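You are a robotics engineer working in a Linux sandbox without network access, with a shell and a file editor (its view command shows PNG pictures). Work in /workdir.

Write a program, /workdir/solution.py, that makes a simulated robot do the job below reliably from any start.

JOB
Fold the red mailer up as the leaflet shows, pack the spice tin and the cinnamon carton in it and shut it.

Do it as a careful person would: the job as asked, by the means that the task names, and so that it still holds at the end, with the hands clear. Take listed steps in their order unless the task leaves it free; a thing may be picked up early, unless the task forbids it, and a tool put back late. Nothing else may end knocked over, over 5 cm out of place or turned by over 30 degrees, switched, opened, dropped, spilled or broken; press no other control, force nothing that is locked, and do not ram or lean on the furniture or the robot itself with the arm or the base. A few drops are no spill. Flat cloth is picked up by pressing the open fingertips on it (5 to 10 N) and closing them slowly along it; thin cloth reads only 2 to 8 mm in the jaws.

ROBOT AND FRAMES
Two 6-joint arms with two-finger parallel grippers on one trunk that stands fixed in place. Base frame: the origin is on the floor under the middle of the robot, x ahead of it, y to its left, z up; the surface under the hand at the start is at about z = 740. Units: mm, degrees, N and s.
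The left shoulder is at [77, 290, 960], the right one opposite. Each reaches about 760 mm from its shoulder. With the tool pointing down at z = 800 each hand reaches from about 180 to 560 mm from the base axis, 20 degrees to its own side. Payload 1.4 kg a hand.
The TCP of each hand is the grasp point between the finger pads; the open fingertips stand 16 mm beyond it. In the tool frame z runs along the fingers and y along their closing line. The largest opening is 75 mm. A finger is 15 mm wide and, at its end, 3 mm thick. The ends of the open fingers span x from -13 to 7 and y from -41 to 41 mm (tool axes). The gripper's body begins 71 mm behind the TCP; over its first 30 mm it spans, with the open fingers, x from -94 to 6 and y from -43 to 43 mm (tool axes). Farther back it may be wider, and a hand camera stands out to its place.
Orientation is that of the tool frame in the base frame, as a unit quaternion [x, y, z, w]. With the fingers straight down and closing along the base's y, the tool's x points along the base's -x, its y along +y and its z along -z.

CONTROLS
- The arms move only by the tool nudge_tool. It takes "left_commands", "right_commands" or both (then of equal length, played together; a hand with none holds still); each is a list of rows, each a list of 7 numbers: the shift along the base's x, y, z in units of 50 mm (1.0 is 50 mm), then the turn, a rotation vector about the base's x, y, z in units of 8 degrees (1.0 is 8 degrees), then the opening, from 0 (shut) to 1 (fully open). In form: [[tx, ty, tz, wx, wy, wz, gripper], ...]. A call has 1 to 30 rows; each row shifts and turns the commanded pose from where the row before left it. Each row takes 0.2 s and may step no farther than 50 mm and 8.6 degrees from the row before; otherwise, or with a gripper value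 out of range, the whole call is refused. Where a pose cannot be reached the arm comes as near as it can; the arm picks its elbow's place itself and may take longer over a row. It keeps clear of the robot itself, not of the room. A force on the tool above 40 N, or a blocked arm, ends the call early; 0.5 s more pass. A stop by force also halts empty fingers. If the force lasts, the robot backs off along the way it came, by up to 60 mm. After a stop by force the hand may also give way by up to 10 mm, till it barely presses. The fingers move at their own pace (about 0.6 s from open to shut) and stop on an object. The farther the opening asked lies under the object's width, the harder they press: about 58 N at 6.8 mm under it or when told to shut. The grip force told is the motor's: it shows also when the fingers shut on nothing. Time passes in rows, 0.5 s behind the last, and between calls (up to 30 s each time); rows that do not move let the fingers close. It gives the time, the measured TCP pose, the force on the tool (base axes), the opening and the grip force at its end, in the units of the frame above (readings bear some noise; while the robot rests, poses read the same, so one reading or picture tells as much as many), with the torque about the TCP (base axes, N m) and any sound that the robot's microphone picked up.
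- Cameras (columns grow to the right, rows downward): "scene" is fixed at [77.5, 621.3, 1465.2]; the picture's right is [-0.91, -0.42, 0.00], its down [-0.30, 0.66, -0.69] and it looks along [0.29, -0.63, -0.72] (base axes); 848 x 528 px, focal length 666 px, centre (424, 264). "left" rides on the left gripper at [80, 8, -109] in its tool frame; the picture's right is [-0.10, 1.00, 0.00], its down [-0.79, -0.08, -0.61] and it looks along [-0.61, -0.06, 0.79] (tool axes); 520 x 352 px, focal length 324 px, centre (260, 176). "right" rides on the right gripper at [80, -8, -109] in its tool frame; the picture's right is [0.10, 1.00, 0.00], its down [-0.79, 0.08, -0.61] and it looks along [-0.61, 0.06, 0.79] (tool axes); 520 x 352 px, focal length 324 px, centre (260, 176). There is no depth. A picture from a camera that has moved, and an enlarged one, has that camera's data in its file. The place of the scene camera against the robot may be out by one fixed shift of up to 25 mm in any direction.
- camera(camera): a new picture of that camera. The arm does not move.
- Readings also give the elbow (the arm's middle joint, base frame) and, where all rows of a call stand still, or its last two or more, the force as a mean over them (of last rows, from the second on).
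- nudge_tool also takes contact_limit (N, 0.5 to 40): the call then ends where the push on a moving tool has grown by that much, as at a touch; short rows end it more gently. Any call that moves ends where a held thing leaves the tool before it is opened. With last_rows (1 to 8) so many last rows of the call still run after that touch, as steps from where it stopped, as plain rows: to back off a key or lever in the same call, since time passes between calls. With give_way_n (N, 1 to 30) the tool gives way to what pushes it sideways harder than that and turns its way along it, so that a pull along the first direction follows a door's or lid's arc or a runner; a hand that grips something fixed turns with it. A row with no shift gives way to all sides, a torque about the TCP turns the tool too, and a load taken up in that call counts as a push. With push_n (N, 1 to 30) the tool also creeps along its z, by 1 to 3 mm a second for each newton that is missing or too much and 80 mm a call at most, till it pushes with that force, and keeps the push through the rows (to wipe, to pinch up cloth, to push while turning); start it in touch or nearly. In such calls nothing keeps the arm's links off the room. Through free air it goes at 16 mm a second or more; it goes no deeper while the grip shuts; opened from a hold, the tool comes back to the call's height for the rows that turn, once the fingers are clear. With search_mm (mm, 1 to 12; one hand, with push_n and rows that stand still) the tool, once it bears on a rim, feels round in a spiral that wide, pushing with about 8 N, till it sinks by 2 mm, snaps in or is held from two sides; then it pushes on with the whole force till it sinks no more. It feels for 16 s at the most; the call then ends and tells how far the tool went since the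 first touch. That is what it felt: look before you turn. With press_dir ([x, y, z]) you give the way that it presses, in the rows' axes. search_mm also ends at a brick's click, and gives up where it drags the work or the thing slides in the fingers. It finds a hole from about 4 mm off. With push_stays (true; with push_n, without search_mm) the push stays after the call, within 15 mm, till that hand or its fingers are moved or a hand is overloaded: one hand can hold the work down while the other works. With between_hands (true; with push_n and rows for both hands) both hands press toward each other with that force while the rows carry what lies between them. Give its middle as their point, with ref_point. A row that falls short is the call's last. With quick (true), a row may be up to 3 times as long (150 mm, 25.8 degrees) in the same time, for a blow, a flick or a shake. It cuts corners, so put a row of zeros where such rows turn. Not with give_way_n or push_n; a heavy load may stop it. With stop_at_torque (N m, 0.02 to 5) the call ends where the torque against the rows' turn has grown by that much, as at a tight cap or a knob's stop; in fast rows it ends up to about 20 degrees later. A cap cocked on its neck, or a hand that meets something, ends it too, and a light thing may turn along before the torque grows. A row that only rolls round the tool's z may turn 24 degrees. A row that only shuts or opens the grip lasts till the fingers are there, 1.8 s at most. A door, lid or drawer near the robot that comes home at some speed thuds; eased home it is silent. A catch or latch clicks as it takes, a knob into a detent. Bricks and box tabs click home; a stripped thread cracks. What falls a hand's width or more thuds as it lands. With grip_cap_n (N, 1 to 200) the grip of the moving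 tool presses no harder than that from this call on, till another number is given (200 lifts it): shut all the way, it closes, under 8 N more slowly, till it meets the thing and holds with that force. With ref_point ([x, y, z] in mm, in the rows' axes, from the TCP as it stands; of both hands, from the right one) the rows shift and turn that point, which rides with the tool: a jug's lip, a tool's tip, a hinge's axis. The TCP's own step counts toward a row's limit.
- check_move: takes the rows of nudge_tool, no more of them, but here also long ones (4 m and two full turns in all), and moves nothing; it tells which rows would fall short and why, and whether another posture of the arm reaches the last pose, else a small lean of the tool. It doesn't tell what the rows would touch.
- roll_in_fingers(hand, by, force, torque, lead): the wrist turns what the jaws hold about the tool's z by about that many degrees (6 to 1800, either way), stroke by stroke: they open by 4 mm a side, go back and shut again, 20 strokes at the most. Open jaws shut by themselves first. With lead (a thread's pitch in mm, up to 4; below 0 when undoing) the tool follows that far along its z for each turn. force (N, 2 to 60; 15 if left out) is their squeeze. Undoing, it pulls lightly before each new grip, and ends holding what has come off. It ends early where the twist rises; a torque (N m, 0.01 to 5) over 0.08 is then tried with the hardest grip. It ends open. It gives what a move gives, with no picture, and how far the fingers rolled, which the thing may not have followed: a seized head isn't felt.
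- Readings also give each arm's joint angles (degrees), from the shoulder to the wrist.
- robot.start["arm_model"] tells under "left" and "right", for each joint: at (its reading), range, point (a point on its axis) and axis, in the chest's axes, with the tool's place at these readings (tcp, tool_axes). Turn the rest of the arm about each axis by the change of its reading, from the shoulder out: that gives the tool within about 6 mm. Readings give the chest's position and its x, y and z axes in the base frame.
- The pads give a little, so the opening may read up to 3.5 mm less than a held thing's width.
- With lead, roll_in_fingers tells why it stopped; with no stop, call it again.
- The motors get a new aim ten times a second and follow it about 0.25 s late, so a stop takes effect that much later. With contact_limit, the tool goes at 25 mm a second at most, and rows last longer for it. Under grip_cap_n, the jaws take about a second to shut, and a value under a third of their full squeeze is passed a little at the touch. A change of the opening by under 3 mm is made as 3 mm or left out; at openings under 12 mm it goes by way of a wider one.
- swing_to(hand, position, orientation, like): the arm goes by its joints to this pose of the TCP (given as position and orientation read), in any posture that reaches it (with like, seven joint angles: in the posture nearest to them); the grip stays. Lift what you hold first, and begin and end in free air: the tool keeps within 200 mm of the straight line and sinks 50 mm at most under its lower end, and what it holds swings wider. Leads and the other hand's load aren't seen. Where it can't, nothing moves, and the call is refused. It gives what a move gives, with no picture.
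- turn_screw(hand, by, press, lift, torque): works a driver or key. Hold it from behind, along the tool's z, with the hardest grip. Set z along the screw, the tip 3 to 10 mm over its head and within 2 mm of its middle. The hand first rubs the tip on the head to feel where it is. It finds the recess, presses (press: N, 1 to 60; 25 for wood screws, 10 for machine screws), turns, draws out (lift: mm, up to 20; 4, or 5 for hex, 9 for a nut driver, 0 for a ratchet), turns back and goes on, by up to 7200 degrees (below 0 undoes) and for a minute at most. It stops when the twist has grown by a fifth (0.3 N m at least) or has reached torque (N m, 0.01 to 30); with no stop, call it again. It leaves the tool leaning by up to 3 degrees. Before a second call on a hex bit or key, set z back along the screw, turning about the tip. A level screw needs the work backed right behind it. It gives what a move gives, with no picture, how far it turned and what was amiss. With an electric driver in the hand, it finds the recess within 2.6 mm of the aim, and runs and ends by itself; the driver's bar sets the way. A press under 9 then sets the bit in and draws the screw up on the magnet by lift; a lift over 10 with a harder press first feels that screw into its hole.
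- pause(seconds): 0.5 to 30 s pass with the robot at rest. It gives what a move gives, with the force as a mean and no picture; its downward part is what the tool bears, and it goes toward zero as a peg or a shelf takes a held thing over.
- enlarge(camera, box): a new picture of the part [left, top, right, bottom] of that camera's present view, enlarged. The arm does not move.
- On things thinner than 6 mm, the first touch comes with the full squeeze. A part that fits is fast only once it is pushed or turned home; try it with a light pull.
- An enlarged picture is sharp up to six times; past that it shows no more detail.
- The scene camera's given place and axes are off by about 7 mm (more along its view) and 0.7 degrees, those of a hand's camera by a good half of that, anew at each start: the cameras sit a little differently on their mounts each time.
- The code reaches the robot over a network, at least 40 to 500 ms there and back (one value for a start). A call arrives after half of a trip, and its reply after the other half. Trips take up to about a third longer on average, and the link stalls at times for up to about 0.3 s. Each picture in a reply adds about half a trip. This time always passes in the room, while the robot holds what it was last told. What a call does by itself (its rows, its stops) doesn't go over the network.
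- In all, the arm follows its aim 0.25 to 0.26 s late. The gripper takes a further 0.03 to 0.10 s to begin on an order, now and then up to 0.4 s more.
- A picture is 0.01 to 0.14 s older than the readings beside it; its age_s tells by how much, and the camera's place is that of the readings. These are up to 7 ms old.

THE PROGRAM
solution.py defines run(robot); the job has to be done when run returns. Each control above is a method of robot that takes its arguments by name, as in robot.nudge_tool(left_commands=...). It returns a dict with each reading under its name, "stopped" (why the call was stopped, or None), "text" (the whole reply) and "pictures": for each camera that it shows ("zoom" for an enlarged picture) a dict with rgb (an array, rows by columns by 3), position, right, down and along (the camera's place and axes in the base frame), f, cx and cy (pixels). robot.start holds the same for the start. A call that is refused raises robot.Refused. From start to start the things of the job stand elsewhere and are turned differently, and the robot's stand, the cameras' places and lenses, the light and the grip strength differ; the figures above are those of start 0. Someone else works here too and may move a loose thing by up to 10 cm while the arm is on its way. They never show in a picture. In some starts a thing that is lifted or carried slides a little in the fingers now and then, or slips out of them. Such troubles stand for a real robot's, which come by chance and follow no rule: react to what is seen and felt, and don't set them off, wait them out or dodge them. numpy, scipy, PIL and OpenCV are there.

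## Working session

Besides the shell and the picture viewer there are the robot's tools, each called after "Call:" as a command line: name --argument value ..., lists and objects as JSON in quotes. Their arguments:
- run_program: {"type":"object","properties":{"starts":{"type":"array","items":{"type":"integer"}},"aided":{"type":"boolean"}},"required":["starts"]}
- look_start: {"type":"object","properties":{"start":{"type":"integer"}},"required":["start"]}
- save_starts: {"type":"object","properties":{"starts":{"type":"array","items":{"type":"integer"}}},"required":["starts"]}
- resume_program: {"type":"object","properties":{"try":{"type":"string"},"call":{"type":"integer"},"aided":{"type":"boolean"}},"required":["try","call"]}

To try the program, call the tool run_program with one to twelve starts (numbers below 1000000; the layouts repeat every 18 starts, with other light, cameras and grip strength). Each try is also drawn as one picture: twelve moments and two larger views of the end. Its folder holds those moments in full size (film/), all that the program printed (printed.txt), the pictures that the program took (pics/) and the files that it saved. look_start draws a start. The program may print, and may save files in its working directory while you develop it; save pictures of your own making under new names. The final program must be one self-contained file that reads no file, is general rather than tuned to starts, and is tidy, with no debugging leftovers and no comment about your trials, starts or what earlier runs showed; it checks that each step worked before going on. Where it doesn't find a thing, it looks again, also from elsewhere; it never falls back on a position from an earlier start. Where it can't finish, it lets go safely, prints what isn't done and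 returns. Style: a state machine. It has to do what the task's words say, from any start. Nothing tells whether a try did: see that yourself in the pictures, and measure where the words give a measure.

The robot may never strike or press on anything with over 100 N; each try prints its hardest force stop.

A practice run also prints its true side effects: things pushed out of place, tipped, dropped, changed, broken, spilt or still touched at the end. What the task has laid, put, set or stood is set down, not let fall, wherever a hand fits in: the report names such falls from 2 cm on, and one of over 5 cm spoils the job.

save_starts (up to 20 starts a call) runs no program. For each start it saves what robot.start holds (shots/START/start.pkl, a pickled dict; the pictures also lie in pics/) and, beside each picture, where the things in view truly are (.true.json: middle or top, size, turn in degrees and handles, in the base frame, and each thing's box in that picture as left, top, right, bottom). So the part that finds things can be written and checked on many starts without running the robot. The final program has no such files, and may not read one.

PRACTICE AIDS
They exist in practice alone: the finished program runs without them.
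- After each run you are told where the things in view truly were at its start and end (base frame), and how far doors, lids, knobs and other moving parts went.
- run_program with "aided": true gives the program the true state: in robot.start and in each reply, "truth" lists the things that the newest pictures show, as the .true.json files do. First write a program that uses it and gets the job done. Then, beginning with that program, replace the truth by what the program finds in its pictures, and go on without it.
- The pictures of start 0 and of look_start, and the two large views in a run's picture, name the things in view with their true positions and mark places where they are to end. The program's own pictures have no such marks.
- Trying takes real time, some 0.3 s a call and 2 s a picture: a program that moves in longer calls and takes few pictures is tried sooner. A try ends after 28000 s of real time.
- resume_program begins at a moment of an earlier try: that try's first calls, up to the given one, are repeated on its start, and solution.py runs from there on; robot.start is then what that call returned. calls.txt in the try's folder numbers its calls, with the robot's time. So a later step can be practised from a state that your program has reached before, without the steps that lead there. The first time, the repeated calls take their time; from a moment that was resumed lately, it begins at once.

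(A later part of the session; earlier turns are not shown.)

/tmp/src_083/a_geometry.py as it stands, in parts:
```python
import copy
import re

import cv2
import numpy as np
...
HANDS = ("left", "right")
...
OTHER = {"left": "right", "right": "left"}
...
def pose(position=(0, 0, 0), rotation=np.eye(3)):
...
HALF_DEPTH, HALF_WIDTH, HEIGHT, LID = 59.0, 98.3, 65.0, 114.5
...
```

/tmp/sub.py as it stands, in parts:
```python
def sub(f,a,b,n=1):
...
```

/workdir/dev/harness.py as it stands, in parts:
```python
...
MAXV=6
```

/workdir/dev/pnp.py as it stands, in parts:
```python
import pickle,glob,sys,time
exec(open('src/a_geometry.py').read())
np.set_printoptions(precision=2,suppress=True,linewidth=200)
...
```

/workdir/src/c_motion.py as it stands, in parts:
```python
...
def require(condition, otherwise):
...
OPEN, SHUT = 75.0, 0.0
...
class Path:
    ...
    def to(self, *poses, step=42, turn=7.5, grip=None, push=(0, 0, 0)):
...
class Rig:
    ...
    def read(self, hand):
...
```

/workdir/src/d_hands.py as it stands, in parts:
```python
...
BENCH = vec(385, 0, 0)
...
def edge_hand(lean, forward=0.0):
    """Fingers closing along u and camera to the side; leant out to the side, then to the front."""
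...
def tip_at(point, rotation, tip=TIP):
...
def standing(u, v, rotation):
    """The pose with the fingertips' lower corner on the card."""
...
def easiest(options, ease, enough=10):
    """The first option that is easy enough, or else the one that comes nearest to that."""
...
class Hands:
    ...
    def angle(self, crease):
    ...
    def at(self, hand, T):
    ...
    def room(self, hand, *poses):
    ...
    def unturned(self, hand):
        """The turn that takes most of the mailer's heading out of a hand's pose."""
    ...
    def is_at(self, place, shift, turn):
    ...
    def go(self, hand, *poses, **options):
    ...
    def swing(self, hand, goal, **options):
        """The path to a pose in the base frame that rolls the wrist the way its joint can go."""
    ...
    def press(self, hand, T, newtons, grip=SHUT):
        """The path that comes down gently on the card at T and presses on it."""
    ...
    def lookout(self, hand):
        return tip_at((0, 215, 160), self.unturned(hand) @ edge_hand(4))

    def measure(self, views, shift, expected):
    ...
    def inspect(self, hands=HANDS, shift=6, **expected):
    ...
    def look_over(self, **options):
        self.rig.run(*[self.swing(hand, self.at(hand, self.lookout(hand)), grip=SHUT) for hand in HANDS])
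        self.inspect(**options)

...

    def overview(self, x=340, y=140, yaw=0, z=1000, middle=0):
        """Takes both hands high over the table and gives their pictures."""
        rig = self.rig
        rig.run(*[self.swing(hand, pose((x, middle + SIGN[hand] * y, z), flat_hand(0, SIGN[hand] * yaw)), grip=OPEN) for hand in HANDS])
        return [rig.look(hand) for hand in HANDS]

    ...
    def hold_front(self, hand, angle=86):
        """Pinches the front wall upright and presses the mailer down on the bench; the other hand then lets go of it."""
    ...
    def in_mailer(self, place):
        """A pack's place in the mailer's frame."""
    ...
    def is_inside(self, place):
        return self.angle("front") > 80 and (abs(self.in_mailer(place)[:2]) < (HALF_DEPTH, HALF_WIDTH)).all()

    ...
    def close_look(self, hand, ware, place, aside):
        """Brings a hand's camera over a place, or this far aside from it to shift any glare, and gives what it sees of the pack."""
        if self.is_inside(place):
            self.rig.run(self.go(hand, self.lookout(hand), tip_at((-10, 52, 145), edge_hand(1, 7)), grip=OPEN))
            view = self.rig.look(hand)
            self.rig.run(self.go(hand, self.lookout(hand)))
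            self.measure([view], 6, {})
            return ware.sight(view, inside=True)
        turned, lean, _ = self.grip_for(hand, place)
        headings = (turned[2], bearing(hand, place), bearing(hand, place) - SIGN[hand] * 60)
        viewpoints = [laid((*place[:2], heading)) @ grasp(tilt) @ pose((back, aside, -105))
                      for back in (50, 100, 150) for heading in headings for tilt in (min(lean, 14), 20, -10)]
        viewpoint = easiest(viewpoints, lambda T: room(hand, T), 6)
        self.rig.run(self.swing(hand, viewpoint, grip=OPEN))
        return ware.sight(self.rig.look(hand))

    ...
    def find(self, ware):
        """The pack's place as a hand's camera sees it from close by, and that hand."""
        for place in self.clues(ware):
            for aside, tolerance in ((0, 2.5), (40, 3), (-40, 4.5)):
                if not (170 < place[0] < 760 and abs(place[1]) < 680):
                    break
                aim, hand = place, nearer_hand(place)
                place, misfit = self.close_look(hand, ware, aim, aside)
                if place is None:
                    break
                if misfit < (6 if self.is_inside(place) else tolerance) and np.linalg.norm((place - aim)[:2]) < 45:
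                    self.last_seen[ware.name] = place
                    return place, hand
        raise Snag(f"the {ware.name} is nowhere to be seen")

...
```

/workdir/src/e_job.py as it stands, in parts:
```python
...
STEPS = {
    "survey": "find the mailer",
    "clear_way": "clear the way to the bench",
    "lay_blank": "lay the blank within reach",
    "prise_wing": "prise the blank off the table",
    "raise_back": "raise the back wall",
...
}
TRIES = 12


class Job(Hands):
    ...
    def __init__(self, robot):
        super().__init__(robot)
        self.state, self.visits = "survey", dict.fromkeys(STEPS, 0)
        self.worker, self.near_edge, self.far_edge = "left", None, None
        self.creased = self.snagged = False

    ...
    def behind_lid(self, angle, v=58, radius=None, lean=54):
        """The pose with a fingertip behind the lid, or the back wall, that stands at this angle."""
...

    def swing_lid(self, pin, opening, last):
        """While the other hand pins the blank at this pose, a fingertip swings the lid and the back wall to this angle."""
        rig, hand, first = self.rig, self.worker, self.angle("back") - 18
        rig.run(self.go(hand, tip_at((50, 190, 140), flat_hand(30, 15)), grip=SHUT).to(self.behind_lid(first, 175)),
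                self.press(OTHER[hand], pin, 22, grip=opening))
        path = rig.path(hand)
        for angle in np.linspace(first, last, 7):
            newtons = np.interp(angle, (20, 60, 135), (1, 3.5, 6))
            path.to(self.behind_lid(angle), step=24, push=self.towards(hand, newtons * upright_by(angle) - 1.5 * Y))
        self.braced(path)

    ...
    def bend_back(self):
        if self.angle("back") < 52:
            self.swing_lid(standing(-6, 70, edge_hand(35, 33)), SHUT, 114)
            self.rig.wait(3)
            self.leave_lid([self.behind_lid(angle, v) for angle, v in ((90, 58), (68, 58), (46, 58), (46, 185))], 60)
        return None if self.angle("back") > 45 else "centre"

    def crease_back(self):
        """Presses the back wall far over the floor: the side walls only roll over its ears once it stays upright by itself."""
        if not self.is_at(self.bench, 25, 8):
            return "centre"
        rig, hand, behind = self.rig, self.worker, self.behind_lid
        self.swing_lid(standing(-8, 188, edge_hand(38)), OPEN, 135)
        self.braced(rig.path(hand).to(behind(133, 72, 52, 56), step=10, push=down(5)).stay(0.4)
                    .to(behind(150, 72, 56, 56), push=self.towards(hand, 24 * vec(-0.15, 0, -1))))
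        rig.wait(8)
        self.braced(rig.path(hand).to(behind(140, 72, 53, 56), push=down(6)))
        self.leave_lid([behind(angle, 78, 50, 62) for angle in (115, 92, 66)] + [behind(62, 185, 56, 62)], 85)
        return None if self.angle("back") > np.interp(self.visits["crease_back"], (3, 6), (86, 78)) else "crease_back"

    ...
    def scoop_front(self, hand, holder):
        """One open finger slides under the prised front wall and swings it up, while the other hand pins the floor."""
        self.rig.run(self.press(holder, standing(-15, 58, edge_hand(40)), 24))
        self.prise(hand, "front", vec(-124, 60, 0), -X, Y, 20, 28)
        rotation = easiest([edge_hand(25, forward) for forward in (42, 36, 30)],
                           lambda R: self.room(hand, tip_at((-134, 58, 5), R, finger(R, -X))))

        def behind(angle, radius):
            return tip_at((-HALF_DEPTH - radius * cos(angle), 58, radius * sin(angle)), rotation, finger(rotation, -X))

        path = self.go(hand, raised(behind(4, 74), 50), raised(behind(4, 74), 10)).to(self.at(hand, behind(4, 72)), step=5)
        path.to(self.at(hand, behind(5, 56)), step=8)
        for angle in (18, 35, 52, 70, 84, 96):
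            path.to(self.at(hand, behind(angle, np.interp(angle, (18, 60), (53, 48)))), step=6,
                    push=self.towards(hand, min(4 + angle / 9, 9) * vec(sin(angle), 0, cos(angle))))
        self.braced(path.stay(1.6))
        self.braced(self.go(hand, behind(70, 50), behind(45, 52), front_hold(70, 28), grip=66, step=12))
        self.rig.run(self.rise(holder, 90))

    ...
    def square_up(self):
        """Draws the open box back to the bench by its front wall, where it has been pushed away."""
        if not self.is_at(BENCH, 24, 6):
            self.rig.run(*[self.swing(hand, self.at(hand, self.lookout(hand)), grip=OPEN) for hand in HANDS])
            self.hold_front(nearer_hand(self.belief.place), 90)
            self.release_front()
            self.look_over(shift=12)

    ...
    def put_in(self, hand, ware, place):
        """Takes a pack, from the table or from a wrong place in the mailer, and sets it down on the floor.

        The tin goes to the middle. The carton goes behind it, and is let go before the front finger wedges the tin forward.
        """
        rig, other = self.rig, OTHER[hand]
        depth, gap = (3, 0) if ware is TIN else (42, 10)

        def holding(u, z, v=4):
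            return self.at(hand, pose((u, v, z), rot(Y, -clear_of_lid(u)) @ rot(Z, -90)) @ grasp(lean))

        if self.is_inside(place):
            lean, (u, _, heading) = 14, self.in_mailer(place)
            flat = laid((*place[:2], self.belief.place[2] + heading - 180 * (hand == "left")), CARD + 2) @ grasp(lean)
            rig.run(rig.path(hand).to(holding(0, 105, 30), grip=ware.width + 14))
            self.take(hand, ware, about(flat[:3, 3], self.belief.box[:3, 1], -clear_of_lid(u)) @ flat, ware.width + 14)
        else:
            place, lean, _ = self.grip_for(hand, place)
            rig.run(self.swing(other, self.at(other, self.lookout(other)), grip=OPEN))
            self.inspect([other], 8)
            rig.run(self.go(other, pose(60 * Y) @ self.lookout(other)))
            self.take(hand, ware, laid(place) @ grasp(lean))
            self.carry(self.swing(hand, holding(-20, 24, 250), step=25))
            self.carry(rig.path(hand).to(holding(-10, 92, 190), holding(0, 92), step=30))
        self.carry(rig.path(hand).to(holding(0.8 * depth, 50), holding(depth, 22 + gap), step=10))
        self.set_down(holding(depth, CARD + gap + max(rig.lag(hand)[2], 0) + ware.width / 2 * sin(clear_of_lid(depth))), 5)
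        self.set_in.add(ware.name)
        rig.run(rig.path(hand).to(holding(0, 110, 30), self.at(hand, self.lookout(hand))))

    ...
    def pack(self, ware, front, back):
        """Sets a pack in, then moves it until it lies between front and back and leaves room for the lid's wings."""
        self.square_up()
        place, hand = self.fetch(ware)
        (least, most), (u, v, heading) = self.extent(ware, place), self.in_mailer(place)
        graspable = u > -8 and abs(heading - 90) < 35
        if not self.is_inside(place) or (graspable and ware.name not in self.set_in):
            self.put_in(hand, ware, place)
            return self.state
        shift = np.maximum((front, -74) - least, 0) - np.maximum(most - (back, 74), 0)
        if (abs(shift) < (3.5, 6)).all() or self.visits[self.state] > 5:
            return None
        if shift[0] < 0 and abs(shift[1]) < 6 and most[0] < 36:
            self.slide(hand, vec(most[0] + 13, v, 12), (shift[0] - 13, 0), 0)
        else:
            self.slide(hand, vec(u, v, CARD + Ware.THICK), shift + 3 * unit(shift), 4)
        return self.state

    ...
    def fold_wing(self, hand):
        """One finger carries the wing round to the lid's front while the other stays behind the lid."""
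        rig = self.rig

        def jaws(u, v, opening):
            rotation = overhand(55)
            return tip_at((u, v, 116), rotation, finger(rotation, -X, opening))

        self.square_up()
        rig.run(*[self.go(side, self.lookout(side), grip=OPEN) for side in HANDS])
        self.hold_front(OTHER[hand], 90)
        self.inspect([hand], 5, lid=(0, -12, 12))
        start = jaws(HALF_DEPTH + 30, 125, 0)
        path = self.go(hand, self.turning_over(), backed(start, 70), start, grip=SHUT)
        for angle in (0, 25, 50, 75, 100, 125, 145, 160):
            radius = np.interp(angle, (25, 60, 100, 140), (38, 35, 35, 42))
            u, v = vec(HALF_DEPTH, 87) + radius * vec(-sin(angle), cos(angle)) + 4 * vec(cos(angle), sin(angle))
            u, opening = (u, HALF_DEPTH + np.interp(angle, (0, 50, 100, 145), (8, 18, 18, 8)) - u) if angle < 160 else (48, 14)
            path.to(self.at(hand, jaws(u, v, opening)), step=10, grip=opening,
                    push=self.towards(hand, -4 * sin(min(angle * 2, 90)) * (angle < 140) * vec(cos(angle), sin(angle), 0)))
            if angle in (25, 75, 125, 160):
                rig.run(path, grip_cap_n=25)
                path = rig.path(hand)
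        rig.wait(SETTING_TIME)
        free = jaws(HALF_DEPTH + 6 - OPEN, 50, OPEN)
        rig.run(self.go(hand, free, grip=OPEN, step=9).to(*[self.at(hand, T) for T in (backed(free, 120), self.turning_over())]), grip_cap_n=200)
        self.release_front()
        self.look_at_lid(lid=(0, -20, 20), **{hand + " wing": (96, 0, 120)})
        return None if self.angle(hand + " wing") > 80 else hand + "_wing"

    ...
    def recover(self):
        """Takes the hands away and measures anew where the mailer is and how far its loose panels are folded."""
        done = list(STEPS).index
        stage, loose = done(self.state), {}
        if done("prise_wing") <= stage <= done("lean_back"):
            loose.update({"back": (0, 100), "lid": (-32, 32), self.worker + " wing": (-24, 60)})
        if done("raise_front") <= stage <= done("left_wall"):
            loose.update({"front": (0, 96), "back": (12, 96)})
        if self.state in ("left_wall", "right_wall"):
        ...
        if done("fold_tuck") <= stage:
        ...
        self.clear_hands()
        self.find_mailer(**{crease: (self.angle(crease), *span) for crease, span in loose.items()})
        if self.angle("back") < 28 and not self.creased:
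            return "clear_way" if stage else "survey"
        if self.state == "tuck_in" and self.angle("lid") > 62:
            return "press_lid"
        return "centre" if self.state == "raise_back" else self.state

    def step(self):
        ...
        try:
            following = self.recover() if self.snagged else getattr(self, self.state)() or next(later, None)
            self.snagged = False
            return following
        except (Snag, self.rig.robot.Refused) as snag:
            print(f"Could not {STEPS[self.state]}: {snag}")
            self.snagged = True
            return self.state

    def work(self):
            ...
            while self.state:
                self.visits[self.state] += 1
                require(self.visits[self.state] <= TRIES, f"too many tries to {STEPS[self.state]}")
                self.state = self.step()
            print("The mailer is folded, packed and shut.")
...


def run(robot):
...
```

```bash
cd /workdir; dev/tr.sh 088_start81 276 420 175 | grep -v -E 'let_go|^fit [ls]|trued' | head -120
```

```text
276 release_front l:[-61 59 108] lag[2 -1 -2] F[-1 0 -4] w40 [405 -5 -1] tin[406 -3 753 89 0]in[1 2 13]
277 look_over l:[-1 216 160] lag[1 -1 0] F[-3 0 -1] w0 r:[-2 -215 160] lag[2 0 0] F[3 1 1] w0 [405 -5 -1]
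fit r95 [382.7 -2.4 -0.7] f=90 b=89 rw=2
280 close_look l:[-11 52 145] lag[1 0 0] F[-4 4 -2] w75 [405 -5 -1]
282 close_look l:[-2 217 162] lag[2 -2 -2] F[4 -1 0] w75 [405 -5 -1]
sight spice left [383.7 -5.5 89.1] mis 1.3 err [-22.3 -2.5]
283 put_in l:[-2 32 117] lag[0 -2 -1] F[-4 4 0] w66 [405 -5 -1]
284 take l:[1 4 18] lag[0 -2 -2] F[0 2 1] w66 [405 -5 -1]
285 take l:[1 4 17] lag[0 -2 -1] F[-3 3 2] w52 [405 -5 -1] tin[409 -3 753 89 0]in[4 2 13]
286 take l:[-1 6 33] lag[1 -4 5] F[1 0 -3] w52 [405 -5 -1] tin[407 -1 768 89 1]in[2 4 28]
287 put_in l:[-1 7 31] lag[2 -3 2] F[0 0 1] w52 [405 -5 -1]
288 set_down l:[-6 10 16] lag[7 -6 4] F[-1 1 4] w52 [405 -5 -1] tin[403 4 753 90 0]in[-2 9 13]
289 set_down l:[-12 23 84] lag[3 -2 3] F[2 -1 -1] w57 [404 -5 -1]
290 put_in l:[-1 217 156] lag[1 -2 4] F[0 -1 -3] w57 [404 -5 -1]
--- pack_tin @290
291 close_look r:[-11 -51 148] lag[1 -1 -3] F[-4 -5 -2] w75 [404 -5 -1]
293 close_look r:[1 -215 160] lag[-1 0 0] F[4 2 0] w75 [404 -5 -1]
fit r91 [384.6 -2. -0.4] f=91 b=89 rw=2
sight spice right [382.2 7.9 90.6] mis 1.2 err [-20.8 3.9]
--- pack_carton @293
294 close_look r:[76 -345 102] lag[0 0 -2] F[-5 1 0] w75 [404 -5 -1]
sight cinna right [512.9 -296.8 42. ] mis 1.3 err [-20.1 1.2]
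296 put_in l:[0 217 159] lag[0 -2 1] F[3 -2 1] w75 [404 -5 -1]
298 put_in l:[-1 278 159] lag[1 -3 1] F[4 -1 1] w75 [404 -5 -1]
299 take r:[131 -293 13] lag[0 0 -2] F[-4 -1 1] w75 [404 -5 -1]
300 take r:[134 -294 13] lag[-3 1 -2] F[-3 0 0] w43 [404 -5 -1] carton[535 -300 750 -139 0]
301 take r:[127 -293 28] lag[4 0 5] F[-5 -1 -1] w43 [404 -5 -1] carton[528 -300 765 -139 2]
302 put_in r:[-23 -252 32] lag[3 2 3] F[5 0 -3] w43 [404 -5 -1] carton[379 -258 769 -91 1]
303 put_in r:[-1 -3 101] lag[-1 -1 2] F[-4 -4 -1] w43 [404 -5 -1] carton[404 -7 838 -91 8]in[0 -2 98]
304 put_in r:[34 -4 44] lag[4 0 -2] F[0 -1 2] w43 [407 -4 -1] carton[441 -9 780 -91 21]in[34 -4 40] tin[406 5 753 90 0]in[-1 9 13]
305 set_down r:[35 -4 42] lag[3 0 -10] F[-2 -1 11] w43 [407 -4 -1]
306 set_down r:[13 -22 94] lag[0 1 1] F[3 2 -1] w48 [407 -4 -1] carton[441 -8 770 -91 21]in[34 -3 30]
307 put_in r:[-2 -217 160] lag[2 2 0] F[4 2 0] w48 [407 -4 -1]
--- pack_carton @307
308 close_look r:[-13 -50 147] lag[3 -2 -2] F[-5 -5 -1] w75 [407 -4 -1]
310 close_look r:[-2 -216 157] lag[2 1 3] F[2 2 -1] w75 [407 -4 -1]
fit r87 [387.9 -0.8 -0.4] f=91 b=89 rw=2
sight cinna right [409.3 0.3 116.2] mis 8.2 err [-31.7 8.3]
311 close_look l:[-11 55 147] lag[1 -3 -2] F[-5 5 -2] w75 [407 -4 -1]
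313 close_look l:[2 217 160] lag[-2 -2 0] F[4 -3 0] w75 [407 -4 -1]
sight cinna left [418.3 -13.4 86.5] mis 8.5 err [-22.7 -5.4]
314 close_look r:[-9 -49 150] lag[-1 -3 -5] F[2 3 1] w75 [407 -4 -1]
316 close_look r:[1 -218 155] lag[-1 3 5] F[4 2 0] w75 [407 -4 -1]
fit r91 [387.5 -1.1 -0.4] f=92 b=89 rw=2
sight cinna right [409.1 0.5 115.5] mis 8.2 err [-31.9 8.5]
317 overview l:[-62 331 243] lag[0 0 1] F[-1 -1 -3] w75 r:[-58 -331 239] lag[1 1 5] F[0 0 -2] w75 [407 -4 -1]
sight cinna left None mis inf
sight cinna right [456.9 -4.6 33.1] mis 22.6 err [15.9 3.4]
sight cinna scene [437.4 -44.4 106. ] mis 9.5 err [-3.6 -36.4]
321 close_look r:[-11 -56 146] lag[1 4 -1] F[-4 -5 -2] w75 [407 -4 -1]
323 close_look r:[-1 -216 159] lag[1 1 1] F[3 1 0] w75 [407 -4 -1]
fit r92 [387.6 -2.2 -0.5] f=92 b=89 rw=2
sight cinna right [409.6 0.5 112.9] mis 8.0 err [-31.4 8.5]
324 close_look l:[-12 52 149] lag[2 0 -4] F[-2 3 -1] w75 [407 -4 -1]
326 close_look l:[-4 214 158] lag[4 1 2] F[5 -2 -1] w75 [407 -4 -1]
sight cinna left [418.2 -13.9 86.4] mis 8.6 err [-22.8 -5.9]
327 close_look r:[-11 -53 148] lag[1 1 -3] F[-4 -4 -1] w75 [407 -4 -1]
329 close_look r:[2 -218 161] lag[-2 3 -1] F[6 3 1] w75 [407 -4 -1]
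fit r95 [387.6 -3. -0.6] f=92 b=89 rw=2
sight cinna right [409.3 -0.6 112.8] mis 8.2 err [-31.7 7.4]
330 close_look r:[12 -43 106] lag[-4 2 -5] F[-4 -5 1] w75 [416 23 8] carton[451 24 766 -82 45]in[35 -4 26] lid=-2 tin[412 31 753 98 0]in[-3 8 13]
sight cinna right [439.1 48.8 -86.9] mis 5.4 err [-11.9 24.8]
332 close_look l:[-5 150 154] lag[0 -16 -1] F[-4 2 -1] w75 <left hand out of reach:row 3 (row 3: the arm would me..short by 17.0 mm and 1.0 degrees)> [416 23 9]
!!! Could not pack the cinnamon carton: the left hand falls short: row 3 (row 3: the arm would meet the other arm; short by 17.0 mm and 1.0 degrees)
--- pack_carton @332
337 overview l:[-52 144 244] lag[1 -1 0] F[3 -2 2] w75 r:[-53 -138 241] lag[4 0 3] F[2 2 1] w75 [416 24 9]
fit r137 [400.6 23.2 8.9] f=92 b=89 rw=2
--- pack_carton @340
341 square_up l:[-1 217 158] lag[1 -2 2] F[3 -2 0] w75 r:[-1 -214 161] lag[1 -1 -1] F[1 0 2] w75 [416 24 9]
342 hold_front l:[-60 61 26] lag[1 -3 0] F[0 2 3] w2 [423 25 8] carton[458 25 765 -81 42]in[35 -5 25] tin[417 33 753 99 0]in[-5 9 13]
343 hold_front l:[-60 62 25] lag[2 -3 1] F[-1 1 6] w2 [423 25 8]
344 hold_front l:[-55 62 25] lag[-4 -4 1] F[-2 4 4] w2 [415 4 2] carton[449 0 765 -88 42]in[34 -5 25] tin[410 12 753 92 0]in[-5 8 13]
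345 hold_front l:[-59 62 22] lag[0 -4 4] F[0 1 18] w2 [415 4 742 2]
346 release_front l:[-59 60 105] lag[0 -2 1] F[0 1 -3] w40 [414 3 1] carton[448 -2 765 -89 41]in[34 -6 25]
347 look_over l:[-2 214 161] lag[2 1 -1] F[-6 2 -1] w0 r:[0 -213 158] lag[0 -2 2] F[3 0 1] w0 [414 3 1]
fit r89 [392.5 3.3 1.4] f=90 b=89 rw=2
350 close_look l:[-12 52 145] lag[2 0 0] F[-4 5 0] w75 [414 3 1]
352 close_look l:[-1 216 160] lag[1 -1 0] F[3 -2 -1] w75 [414 3 1]
sight cinna left [415.1 -3.4 82.2] mis 7.5 err [-32.9 -1.4]
353 close_look r:[-12 -51 147] lag[2 -1 -2] F[-5 -4 -1] w75 [414 3 1]
355 close_look r:[0 -217 158] lag[0 2 2] F[4 0 0] w75 [414 3 1]
fit r90 [394.3 6.8 1.7] f=91 b=89 rw=2
sight cinna right [415.4 11.2 94.5] mis 6.7 err [-32.6 13.2]
356 close_look l:[-10 54 149] lag[0 -2 -4] F[-2 3 0] w75 [414 3 1]
358 close_look l:[-2 217 159] lag[2 -2 1] F[0 0 -1] w75 [414 3 1]
sight cinna left [414.3 -3.4 82. ] mis 7.5 err [-33.7 -1.4]
359 overview l:[-57 331 245] lag[0 -1 -1] F[3 0 1] w75 r:[-73 -329 243] lag[1 -1 1] F[5 -1 1] w75 [414 3 1]
sight cinna left [464.2 -8.8 138.8] mis 30.8 err [16.2 -6.8]
sight cinna right [462.9 11.4 221.2] mis 29.1 err [14.9 13.4]
sight cinna scene [441.2 -37.9 109.1] mis 10.6 err [-6.8 -35.9]
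363 close_look r:[-12 -51 145] lag[2 -1 0] F[-5 -6 -2] w75 [414 3 1]
365 close_look r:[0 -215 156] lag[0 0 4] F[1 0 -1] w75 [414 3 1]
fit r92 [393.8 5.5 1.6] f=91 b=89 rw=2
sight cinna right [413.3 11.5 93.9] mis 6.4 err [-34.7 13.5]
366 close_look l:[-11 51 146] lag[1 1 -1] F[2 0 1] w75 [414 3 1]
368 close_look l:[-1 216 159] lag[1 -1 1] F[2 -1 0] w75 [414 3 1]
sight cinna left [413.9 -3.2 82. ] mis 7.5 err [-34.1 -1.2]
369 close_look r:[-8 -52 145] lag[-2 0 0] F[-5 -5 0] w75 [414 3 1]
371 close_look r:[-1 -214 159] lag[1 -1 1] F[5 1 0] w75 [414 3 1]
fit r93 [393.2 4.5 1.6] f=92 b=89 rw=2
sight cinna right [414.2 10.1 93.9] mis 6.6 err [-33.8 12.1]
372 close_look l:[12 -41 104] lag[1 -1 -3] F[-6 9 -1] w75 [425 7 752 -4 t10] carton[462 0 769 -94 52]in[37 -4 29] lid=-3 tin[423 16 764 86 10]in[-3 9 24]
sight cinna left [457.5 19.3 81.5] mis 5.4 err [-4.5 19.3]
374 close_look l:[114 76 103] lag[3 2 -2] F[-9 4 -2] w75 [442 12 769 -9 t28] carton[482 1 774 -99 70]in[41 -5 34] tin[445 20 781 81 28]in[2 8 41]
sight cinna left [448. -29.9 76.1] mis 6.7 err [-34. -30.9]
376 close_look r:[-10 -51 146] lag[0 -1 -1] F[-5 -6 -2] w75 [442 12 769 -9 t28]
378 close_look r:[-1 -213 156] lag[1 -2 4] F[4 2 0] w75 [442 12 769 -9 t28]
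fit r0 [393.2 4.5 1.6] f=92 b=89 rw=2
sight cinna right None mis inf
379 close_look r:[9 -40 119] lag[2 14 -4] F[-5 -4 0] w75 <right hand out of reac:row 15 (row 15: the arm would ..short by 12.0 mm and 5.0 degrees)> [442 12 770 -9 t29]
380 close_look r:[9 -40 120] lag[3 29 -8] F[-4 -4 0] w75 <right hand out of reac:row 1 (row 1: the arm would me..short by 14.0 mm and 6.0 degrees)> [442 12 770 -9 t29]
!!! Could not pack the cinnamon carton: the right hand falls short: row 1 (row 1: the arm would meet the other arm; short by 14.0 mm and 6.0 degrees)
--- pack_carton @380
385 overview l:[-51 138 245] lag[0 -1 -1] F[5 -4 2] w75 r:[-61 -143 241] lag[2 0 3] F[2 2 1] w75 [491 29 -34] carton[518 6 765 -124 42]in[35 -4 25] lid=-2 tin[493 38 753 56 0]
fit r172 [475.9 30.4 -33.2] f=92 b=89 rw=2
--- pack_carton @388
!!! Could not pack the cinnamon carton: the left hand cannot reach [521. 189. 940.]
--- pack_carton @388
391 overview l:[-177 18 243] lag[1 -1 0] F[4 -1 2] w75 r:[-23 -218 243] lag[1 0 0] F[-1 -3 -2] w75 [491 29 -34]
fit r168 [476.3 29.7 -33.2] f=92 b=89 rw=2
```

```bash
cd /workdir; grep -h '^!!!' runs/0{7[5-9],8}*_start*/trace.txt | cut -c1-130 | sed -E 's/[0-9]+/N/g' | sort | uniq -c | sort -rn | head -40; cat src/b_wares.py; cat dev/harness.py
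```

```text
     33 !!! The mailer is folded, packed and shut.
      5 !!! Could not prise the blank off the table: the mailer is not where it should be
      5 !!! Could not clear the way to the bench: the mailer is nowhere to be seen
      5 !!! Could not bend the back wall upright: a move ended early: stopped in row N (right hand): the arm was blocked (hand on somethi
      5 !!! Could not bend the back wall upright: a move ended early: stopped in row N (left hand): the arm was blocked (hand on somethin
      4 !!! Could not tuck the flap in: a move ended early: stopped in row N (left hand): the force on the tool passed its limit at N N (
      4 !!! Could not clear the way to the bench: the spice tin is not in the jaws
      3 !!! Could not fold the lid's right wing: the front wall is not in the jaws
      3 !!! Could not crease the back wall: the right hand cannot reach [ N. -N.  N.]
      3 !!! Could not bend the back wall upright: the right hand cannot reach [ N. -N.  N.]
      2 !!! Could not press the lid shut: the left hand falls short: row N (row N: the arm would meet the robot's body; short by N.N mm a
      2 !!! Could not pack the spice tin: the spice tin is not in the jaws
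      2 !!! Could not pack the cinnamon carton: the left hand cannot reach [N. N. N.]
      2 !!! Could not fold the lid's left wing: the mailer is not where it should be
      2 !!! Could not clear the way to the bench: the cinnamon carton is not in the jaws
      1 !!! Could not tuck the flap in: the right hand cannot reach [N. -N. N.]
      1 !!! Could not tuck the flap in: a move ended early: stopped in row N (left hand): the arm was blocked (hand on something outside);
      1 !!! Could not raise the front wall: the left hand falls short: row N (row N: joint N at its end (N is at the shoulder); short by N
      1 !!! Could not raise the front wall: a move ended early: stopped in row N (right hand): the force on the tool passed its limit at N
      1 !!! Could not raise the front wall: a move ended early: stopped in row N (left hand): the force on the tool passed its limit at N
      1 !!! Could not raise the back wall: a move ended early: stopped in row N (left hand): the force on the tool passed its limit at N 
      1 !!! Could not pack the spice tin: the right hand falls short: row N (row N: the arm would meet the other arm; short by N.N mm and
      1 !!! Could not pack the spice tin: the left hand falls short: row N (row N: the arm would meet the other arm; short by N.N mm and 
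      1 !!! Could not pack the spice tin: a finger came down on the spice tin
      1 !!! Could not pack the cinnamon carton: the right hand falls short: row N (row N: the arm would meet the other arm; short by N.N 
      1 !!! Could not pack the cinnamon carton: the left hand falls short: row N (row N: the arm would meet the other arm; short by N.N m
      1 !!! Could not pack the cinnamon carton: a move ended early: stopped in row N (right hand): the held thing left the tool; the comma
      1 !!! Could not pack the cinnamon carton: a move ended early: stopped in row N (right hand): the held thing left the tool; the comm
      1 !!! Could not lock the right wall: a move ended early: stopped in row N (left hand): the force on the tool passed its limit at N 
      1 !!! Could not lock the left wall: a move ended early: stopped in row N (right hand): the force on the tool passed its limit at N 
      1 !!! Could not lock the left wall: a move ended early: stopped in row N (left hand): the force on the tool passed its limit at N N
      1 !!! Could not fold the right ears in: the right front ear does not give
      1 !!! Could not clear the way to the bench: a move ended early: stopped in row N (right hand): the held thing left the tool; the com
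      1 !!! Could not clear the way to the bench: a move ended early: stopped in row N (left hand): the held thing left the tool; the comm
      1 !!! Could not bend the back wall upright: the left hand cannot reach [N. N. N.]


# ---------------------------------------------------------------- the tin and the carton

def greenness(rgb):
    return (rgb[..., 1] - rgb[..., 0]) / (rgb[..., 1] + rgb[..., 0] + 14)


def yellowness(rgb):
    return (rgb[..., :2].min(-1) - rgb[..., 2]) / (rgb[..., 1] + rgb[..., 2] + 14)


class Ware:
    """A flat pack with a coloured rim. Its place is x, y and the heading of its long side.

    The levels tell how far its tint lies above the table's, everywhere and at its best: on the table, and in the mailer.
    """

    THICK = 20.0
    SPOKES = np.array([(cos(a), sin(a)) for a in range(0, 360, 10)]).T

    def __init__(self, name, length, width, chamfer, tint, levels):
        self.name, self.length, self.width, self.tint, self.levels = name, length, width, tint, levels
        half = [(length / 2, width / 2 - chamfer), (length / 2 - chamfer, width / 2)]
        self.outline = np.array(mirrored(half + [(-u, v) for u, v in half[::-1]]))

    def solid(self, place, floor=0.0):
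        return apply(pose((*place[:2], TABLE + floor), rot(Z, place[2])), slab(self.outline, 0, self.THICK))

    def clearance(self, place, rectangles):
        rim = self.solid(place)[0]
        rim = np.vstack([rim, (rim + np.roll(rim, 1, 0)) / 2])
        return min((abs(apply(inv(T), rim)[:, :2] - middle) - half).max(1).min() for T, middle, half in rectangles)

    def patches(self, view, inside):
        """The pixels of each patch in the picture that has this pack's colour and about its size."""
        tint, (weak, strong) = self.tint(view.smooth), self.levels[inside]
        tint = tint - np.percentile(tint[view.card < 0], 85)
        count, labels = cv2.connectedComponents(cv2.morphologyEx(np.uint8(tint > weak), cv2.MORPH_CLOSE, np.ones((5, 5))))
        for label in np.flatnonzero(np.bincount(labels[tint > strong], minlength=count) > 25):
            pixels = np.argwhere(labels == label)[:, ::-1] + 0.5
            sides = cv2.minAreaRect(np.float32(view.on_level(pixels, TABLE + self.THICK)[:, :2]))[1]
            if 0.45 < max(sides) / self.length < 1.7 and min(sides) > 12:
                yield pixels

    def match(self, view, pixels, floor):
        """The place where the pack's outline fits this patch best, and the mean misfit in mm."""
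        middle, sides, heading = cv2.minAreaRect(np.float32(view.on_level(pixels, TABLE + floor + 0.7 * self.THICK)[:, :2]))
        reach = (pixels @ self.SPOKES).max(0)
        scale = np.linalg.norm(vec(*middle, TABLE) - view.pose[:3, 3]) / view.f

        def misfit(place):
            return scale * ((view.pixel(self.solid(place, floor).reshape(-1, 3)) @ self.SPOKES).max(0) - reach)

        best = min((least_squares(misfit, (*middle, heading + turn), loss="soft_l1") for turn in (0, 90)), key=lambda fit: fit.cost)
        return best.x, abs(best.fun).mean()

    def sight(self, view, inside=False):
        """The best match in the picture; with a great misfit the pack is partly hidden."""
        matches = [self.match(view, pixels, CARD * inside) for pixels in self.patches(view, inside)]
        return min(matches, key=lambda match: match[1], default=(None, np.inf))


CARTON = Ware("cinnamon carton", 110, 44, 1, greenness, ((0.06, 0.11), (-0.13, 0.07)))
TIN = Ware("spice tin", 85, 52, 3, yellowness, ((0.12, 0.22), (0.24, 0.32)))
WARES = (CARTON, TIN)
import pickle,base64,zlib,traceback
np.set_printoptions(precision=1,suppress=True,linewidth=200)
class Dev:
    """wraps the robot: counts calls, keeps truth, writes trace"""
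    def __init__(s,robot):
        s.robot=robot;s.start=robot.start;s.Refused=robot.Refused;s.n=0;s.truth={};s.t=open('trace.txt','w');s.snaps={};s.job=None;s.note(robot.start);s.pics=[]
    def note(s,r):
        for t in r.get('truth',[]): s.truth[t['name'].replace('red mailer ','')]=t
    def angles(s):
        if 'red mailer' not in s.truth: return ''
        ab=lambda n:''.join(w[0] for w in n.split()).upper() if ' ' in n else n
        m=s.truth['red mailer']
        return f"[{m['centre'][0]:.0f} {m['centre'][1]:.0f} {m['centre'][2]:.0f} {m['yaw']+90:.0f} t{m['tilt']}] "+s.changed()
    def changed(s):
        ab=lambda n:''.join(w[0] for w in n.split()).upper() if ' ' in n else n
        out=[];old=s.__dict__.setdefault('shown',{})
        for n,t in sorted(s.truth.items()):
            if 'now' in t and abs(t['now']-old.get(n,0))>1.4: out.append(f"{ab(n)}={t['now']:.0f}");old[n]=t['now']
            if n in('spice tin','cinnamon carton'):
                c=np.r_[t['centre'],t['yaw'],t['tilt']]
                if abs(c-old.get(n,0)).max()>1.5:
                    m=s.truth['red mailer'];q=(c[:3]-(*m['centre'][:2],740))@rot(Z,m['yaw']+90);old[n]=c
                    out.append(f"{n.split()[1]}{c.astype(int)}"+(f"in{q.round().astype(int)}" if abs(q[:2]).max()<120 else ''))
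        return ' '.join(out)
    def log(s,t):
        p=s.__dict__.pop('pending',None)
        if p:
            g=s.job.rig;Bi=inv(g.belief.box)
            for h in HANDS: p=p.replace('{LAG'+h+'}','lag%s'%np.round(g.lag(h)@Bi[:3,:3].T).astype(int))
            s.t.write(p+'\n')
        if t and '{LAG' in t: s.pending=t
        elif t: s.t.write(t+'\n')
        s.t.flush()
    def __getattr__(s,name):
        def f(**kw):
            s.log('');r=getattr(s.robot,name)(**kw);s.n+=1;s.note(r);g=s.job.rig;old=g.reading;g.reading={**old,**r};t=f"{s.n:3d} {r.get('time_s',0):5.1f} {caller() if name=='nudge_tool' else name} "
            Bi=inv(g.belief.box)
            for h in HANDS:
                if h+'_commands' in kw: t+=f"{h[0]}:{np.round(apply(Bi@g.tool(h),TIP)).astype(int)} {'{LAG'+h+'}'} F{np.round(r[h+'_wrist_force']@Bi[:3,:3].T).astype(int)} w{r[h+'_gripper_width']:.0f} "+(f"T{np.round(100*np.array(r[h+'_ft_torque'])@Bi[:3,:3].T).astype(int)} " if caller()=='settle' else '')
            if 'camera' in kw: t+=kw['camera']+' '
            for k,v in r.items():
                if (v is not None) and not(k.startswith(('left_','right_','chest','left joints','right joints')) or k in('time_s','text','pictures','truth','arm_model','taken')): t+=f"<{k[:22]}:{str(v)[:75] if 'reach' not in k else str(v)[:30]+'..'+str(v)[str(v).find('short by'):][:150]}> "
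            for w in('click','thud','crack','sound','hear'):
                if w in r.get('text','') and w not in t: i=r['text'].index(w);t+=f"<TEXT {r['text'][max(0,i-30):i+40]!r}> "
            s.log(t+(s.angles() if 'camera' not in kw else ''));g.reading=old
            return r
        return f
    def snap(s,state):
        j=s.job;g=j.rig
        d=dict(job={k:v for k,v in j.__dict__.items() if k not in('rig','step','load')},belief=g.belief.__dict__,aim=g.aim,row=g.row,sense=g.sense,clicks=g.clicks,reading={k:v for k,v in g.reading.items() if k not in('pictures','truth','text')},truth=s.truth,n=s.n,state=state)
        s.snaps[s.n]=pickle.dumps(d);pickle.dump(s.snaps,open('snaps.pkl','wb'));s.log(f'--- {state} @{s.n}')
import sys
def caller():
    f=sys._getframe(2)
    while f.f_code.co_name in('call','send','run','braced','try_run','carry'): f=f.f_back
    return f.f_code.co_name
_fit=Belief.fit
def fit_dbg(self,view,guess=None):
    DEV.log('')
    r=_fit(self,view,guess);im=np.ascontiguousarray(view.rgb[...,::-1].astype(np.uint8))
    for sl in folded_slabs(self.box,self.angles): cv2.polylines(im,[np.round((np.clip(view.pixel(sl[1]),-2000,2000)-.5)*8).astype(np.int32)],1,(0,255,255),1,cv2.LINE_AA,3)
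    cv2.imwrite(f'fit_{DEV.n:03d}_{view.camera}.jpg',im)
    DEV.log(f"    fit {view.camera[0]}{r} {self.place} "+' '.join(f"{''.join(w[0] for w in n.split())}={a:.0f}" for n,a in self.angles.items() if abs(a)>1.5))
    return r
Belief.fit=fit_dbg
def shot(cam='scene',P=(0,0,40),half=170):
    g=DEV.job.rig
    if cam!='scene': return DEV.camera(camera=cam)
    v=View.__new__(View);v.__dict__.update(DEV.job.scene_view);P=apply(g.belief.box,P);u=v.pixel(P);w=half*v.f/((P-v.pose[:3,3])@v.pose[:3,2])
    DEV.enlarge(camera='scene',box=[int(x) for x in(max(0,u[0]-w*1.6),max(0,u[1]-w),min(848,u[0]+w*1.6),min(528,u[1]+w))])
_true_up=Rig.true_up
def true_up_dbg(self,hand):
    DEV.log('');a=self.aim[hand];_true_up(self,hand)
    if a is not self.aim[hand]: DEV.log(f"    trued {hand} {(self.aim[hand]-a)[:3,3]} {turn_between(a,self.aim[hand])}")
Rig.true_up=true_up_dbg
class Halt(Exception): pass
_sight=Ware.sight
def sight_dbg(self,view,inside=False):
    r=_sight(self,view,inside);DEV.log('');t=DEV.truth.get(self.name)
    DEV.log(f"    sight {self.name[:5]} {view.camera} {r[0]} mis {r[1]:.1f}"+(f" err {r[0][:2]-t['centre'][:2]}" if t and r[0] is not None else ''))
    return r
Ware.sight=sight_dbg
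_print=print
def print(*a): DEV.log('!!! '+' '.join(map(str,a)));_print(f'@{DEV.n}',*[str(x)[:150] for x in a])
def run(robot):
    global DEV
    DEV=Dev(robot)
    if RESUME:
        d=pickle.loads(zlib.decompress(base64.b64decode(RESUME)));job=Job.__new__(Job)
        job.__dict__.update(snagged=False,holder=None,load=None,last_seen={},set_in=set(),visits=dict.fromkeys(STEPS,0),near_edge=d['job'].get('table_edge',200),far_edge=600,creased=True);d['job'].pop('bench',None);job.__dict__.update(d['job']);job.visits={**dict.fromkeys(STEPS,0),**job.visits}
        g=job.rig=Rig.__new__(Rig);g.robot=DEV;g.reading=d['reading'];g.aim,g.row,g.sense=d['aim'],d['row'],d['sense'];g.clicks=d.get('clicks',0);g.belief=Belief.__new__(Belief);g.belief.__dict__.update(d['belief'])
        DEV.truth=d['truth'];DEV.n=d['n'];job.state=BEGIN or d['state'];job.visits[job.state]=max(job.visits[job.state]-1,0)
    else:
        job=Job(DEV);v=job.rig.view('scene');v.rgb=v.smooth=v.card=None;job.scene_view=v.__dict__
    DEV.job=job
    step=job.step
    def traced():
        DEV.snap(job.state)
        if job.state in STOP or job.visits[job.state]>MAXV+2*job.state.startswith(('pack','prise','centre')): raise Halt
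        return step()
    job.step=traced
    try: job.work()
    except Halt: pass
    except Exception: DEV.log(traceback.format_exc());_print(traceback.format_exc().strip().splitlines()[-1][:160], "in", [f.name for f in traceback.extract_tb(sys.exc_info()[2])][3:])
    DEV.log('--- end');again={k:v for k,v in job.visits.items() if v>1+(k in('pack_tin','pack_carton','centre','pack_tight','lay_blank','press_lid'))+(k=='pack_tin')}
    if again: _print('again',again)
MAXV=6
```

```bash
cd /workdir; cp -r src /tmp/src_088; cat /tmp/sub.py; cat > /tmp/ed.py <<'E'
exec(open('/tmp/sub.py').read())
J,H='src/e_job.py','src/d_hands.py'
sub(J,'''    def swing_lid(self, pin, opening, last):
        """While the other hand pins the blank at this pose, a fingertip swings the lid and the back wall to this angle."""''','''    def swing_lid(self, pinning, last):
        """While the other hand plays the path that pins the blank, a fingertip swings the lid and the back wall to this angle."""''')
sub(J,'''.to(self.behind_lid(first, 175)),
                self.press(OTHER[hand], pin, 22, grip=opening))''','''.to(self.behind_lid(first, 175)), pinning)''')
sub(J,'self.swing_lid(standing(-6, 70, edge_hand(35, 33)), SHUT, 114)','self.swing_lid(self.press(OTHER[self.worker], standing(-6, 70, edge_hand(35, 33)), 18), 114)')
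sub(J,'self.swing_lid(standing(-8, 188, edge_hand(38)), OPEN, 135)','self.swing_lid(self.press(OTHER[hand], standing(-8, 188, edge_hand(38)), 22, grip=OPEN), 135)')
sub(J,'standing(-15, 58, edge_hand(40)), 24)','standing(-15, 58, edge_hand(40)), 22)')
sub(H,'z=1000, middle=0','z=975, middle=0')
sub(H,'''        return tip_at((0, 215, 160), self.unturned(hand) @ edge_hand(4))
''','''        """The pose beside the mailer from which a hand's camera sees all of it, and in which the hand is out of the way."""
        options = [tip_at((-nearer, 215, 160), self.unturned(hand) @ edge_hand(4)) for nearer in (0, 30, 60, 90)]
        return easiest(options, lambda T: self.room(hand, T), 8)

    def take_lookouts(self, grip=OPEN):
        self.rig.run(*[self.swing(hand, self.at(hand, self.lookout(hand)), grip=grip) for hand in HANDS])
''')
sub(H,'''        self.rig.run(*[self.swing(hand, self.at(hand, self.lookout(hand)), grip=SHUT) for hand in HANDS])
        self.inspect(**options)''','''        self.take_lookouts(SHUT)
        self.inspect(**options)''')
sub(J,'''            self.rig.run(*[self.swing(hand, self.at(hand, self.lookout(hand)), grip=OPEN) for hand in HANDS])
            self.hold_front(nearer''','''            self.take_lookouts()
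            self.hold_front(nearer''')
sub(J,'''        rig.run(*[self.go(side, self.lookout(side), grip=OPEN) for side in HANDS])
''','''        self.take_lookouts()
''')
sub(H,'''            self.rig.run(self.go(hand, self.lookout(hand), tip_at((-10, 52, 145), edge_hand(1, 7)), grip=OPEN))
''','''            self.take_lookouts()
            self.rig.run(self.go(hand, tip_at((-10, 52, 145), edge_hand(1, 7))))
''')
sub(H,'''        return self.angle("front") > 80 and (abs(self.in_mailer(place)[:2]) < (HALF_DEPTH, HALF_WIDTH)).all()''',
'''        u, v, _ = self.in_mailer(place)
        return self.angle("front") > 80 and -HALF_DEPTH - 12 < u < 2 * HALF_DEPTH and abs(v) < HALF_WIDTH + 12''')
sub(H,'misfit < (6 if self.is_inside(place) else tolerance)','misfit < tolerance * (2.4 if self.is_inside(place) else 1)')
sub(J,'''        if self.is_inside(place):
            lean, (u, _, heading)''','''        rig.run(self.swing(other, self.at(other, self.lookout(other)), grip=OPEN))
        self.inspect([other], 8)
        rig.run(self.go(other, pose(120 * Y) @ self.lookout(other)))
        if self.is_inside(place):
            lean, (u, _, heading)''')
sub(J,'''            rig.run(self.swing(other, self.at(other, self.lookout(other)), grip=OPEN))
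            self.inspect([other], 8)
            rig.run(self.go(other, pose(60 * Y) @ self.lookout(other)))
''','')
sub(J,'''        if (abs(shift) < (3.5, 6)).all() or self.visits[self.state] > 5:
            return None
''','''        if (abs(shift) < (3.5, 6)).all() or self.slides[self.state] > 3:
            return None
        self.slides[self.state] += 1
''')
sub(J,'''        self.state, self.visits = "survey", dict.fromkeys(STEPS, 0)
''','''        self.state, self.visits, self.slides, self.snags = "survey", Counter(), Counter(), 0
''')
sub('src/a_geometry.py','import re\n','import re\nfrom collections import Counter\n')
sub(J,'TRIES = 12\n','MOST_VISITS, MOST_SNAGS = 12, 24\n')
sub(J,'''        if self.angle("back") < 28 and not self.creased:
            return "clear_way" if stage else "survey"
''','''        if self.angle("back") < 28 and not self.creased:
            return "clear_way" if stage else "survey"
        if self.is_at(BENCH, 80, 25):
            self.look_over()
''')
sub(J,'''            following = self.recover() if self.snagged else getattr(self, self.state)() or next(later, None)
            self.snagged = False
''','''            self.visits[self.state] += not self.snagged
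            following = self.recover() if self.snagged else getattr(self, self.state)() or next(later, None)
            self.snagged = False
''')
sub(J,'''            self.snagged = True
''','''            self.snagged, self.snags = True, self.snags + 1
''')
sub(J,'''                self.visits[self.state] += 1
                require(self.visits[self.state] <= TRIES, f"too many tries to {STEPS[self.state]}")
''','''                require(self.visits[self.state] < MOST_VISITS and self.snags < MOST_SNAGS, f"too many tries to {STEPS[self.state]}")
''')
D='dev/harness.py'
sub(D,"job.visits={**dict.fromkeys(STEPS,0),**job.visits}","job.visits=Counter(job.visits);old='snags' not in d['job']")
sub(D,"job.__dict__.update(snagged=False,","job.__dict__.update(slides=Counter(),snags=0,snagged=False,")
sub(D,"job.visits[job.state]=max(job.visits[job.state]-1,0)","job.visits[job.state]=max(job.visits[job.state]-old,0)")
sub(D,"job.visits[job.state]>MAXV+2*job.state.startswith(('pack','prise','centre'))","job.visits[job.state]>=MAXV+2*job.state.startswith(('pack','prise','centre')) or job.snags>8")
E
python3 /tmp/ed.py; grep -n 'visits' src/*.py; python3 dev/build.py; cat dev/mk2.sh
```

```text
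def sub(f,a,b,n=1):
    f='/workdir/'+f;s=open(f).read();assert s.count(a)==n,(f,a,s.count(a));open(f,'w').write(s.replace(a,b))
src/e_job.py:38:        self.state, self.visits, self.slides, self.snags = "survey", Counter(), Counter(), 0
src/e_job.py:128:        if handiness(self.belief.place) > 0 or self.visits["lay_blank"] > 4:
src/e_job.py:162:        if self.is_at(self.bench, 14, 4) or (self.visits["centre"] > 2 and self.is_at(self.bench, 24, 7)):
src/e_job.py:210:        return None if self.angle("back") > np.interp(self.visits["crease_back"], (3, 6), (86, 78)) else "crease_back"
src/e_job.py:223:        return None if self.angle(hand + " wing") < 14 or self.visits["lean_back"] > 2 else "lean_back"
src/e_job.py:381:        clicks, tries = self.rig.clicks, self.visits[self.state]
src/e_job.py:702:            self.visits[self.state] += not self.snagged
src/e_job.py:714:                require(self.visits[self.state] < MOST_VISITS and self.snags < MOST_SNAGS, f"too many tries to {STEPS[self.state]}")
#!/bin/bash
# parallel mock on all (or given) starts
cd /workdir; S=(${@:-$(seq 0 17)}); h=$(( (${#S[@]}+1)/2 ))
OMP_NUM_THREADS=1 MOCKDIR=/tmp/mock python3 dev/mock.py ${S[@]:0:$h} > /tmp/m1.txt 2>&1 &
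OMP_NUM_THREADS=1 MOCKDIR=/tmp/mock2 python3 dev/mock.py ${S[@]:$h} > /tmp/m2.txt 2>&1; wait
cat /tmp/m1.txt /tmp/m2.txt | python3 -c "
import sys,re,collections
d=collections.OrderedDict();ok=[]
for l in sys.stdin:
    l=l.rstrip()
    m=re.match(r'start (\d+) (\d+)s',l)
    if m: ok.append(m[1]+':'+m[2]+'s');continue
    m=re.match(r'(\D+?) (\d+:-?\d+@.*)',l)
    if m: d.setdefault(m[1],[]).extend(m[2].split())
    elif not re.match(r'\d+s \d+ calls',l): print(l)
print(*ok)
for k,v in d.items(): print(k,*sorted(v,key=lambda x:float(x.split(':')[1].split('@')[0]))[:5],'(%d)'%len(v))
"
```

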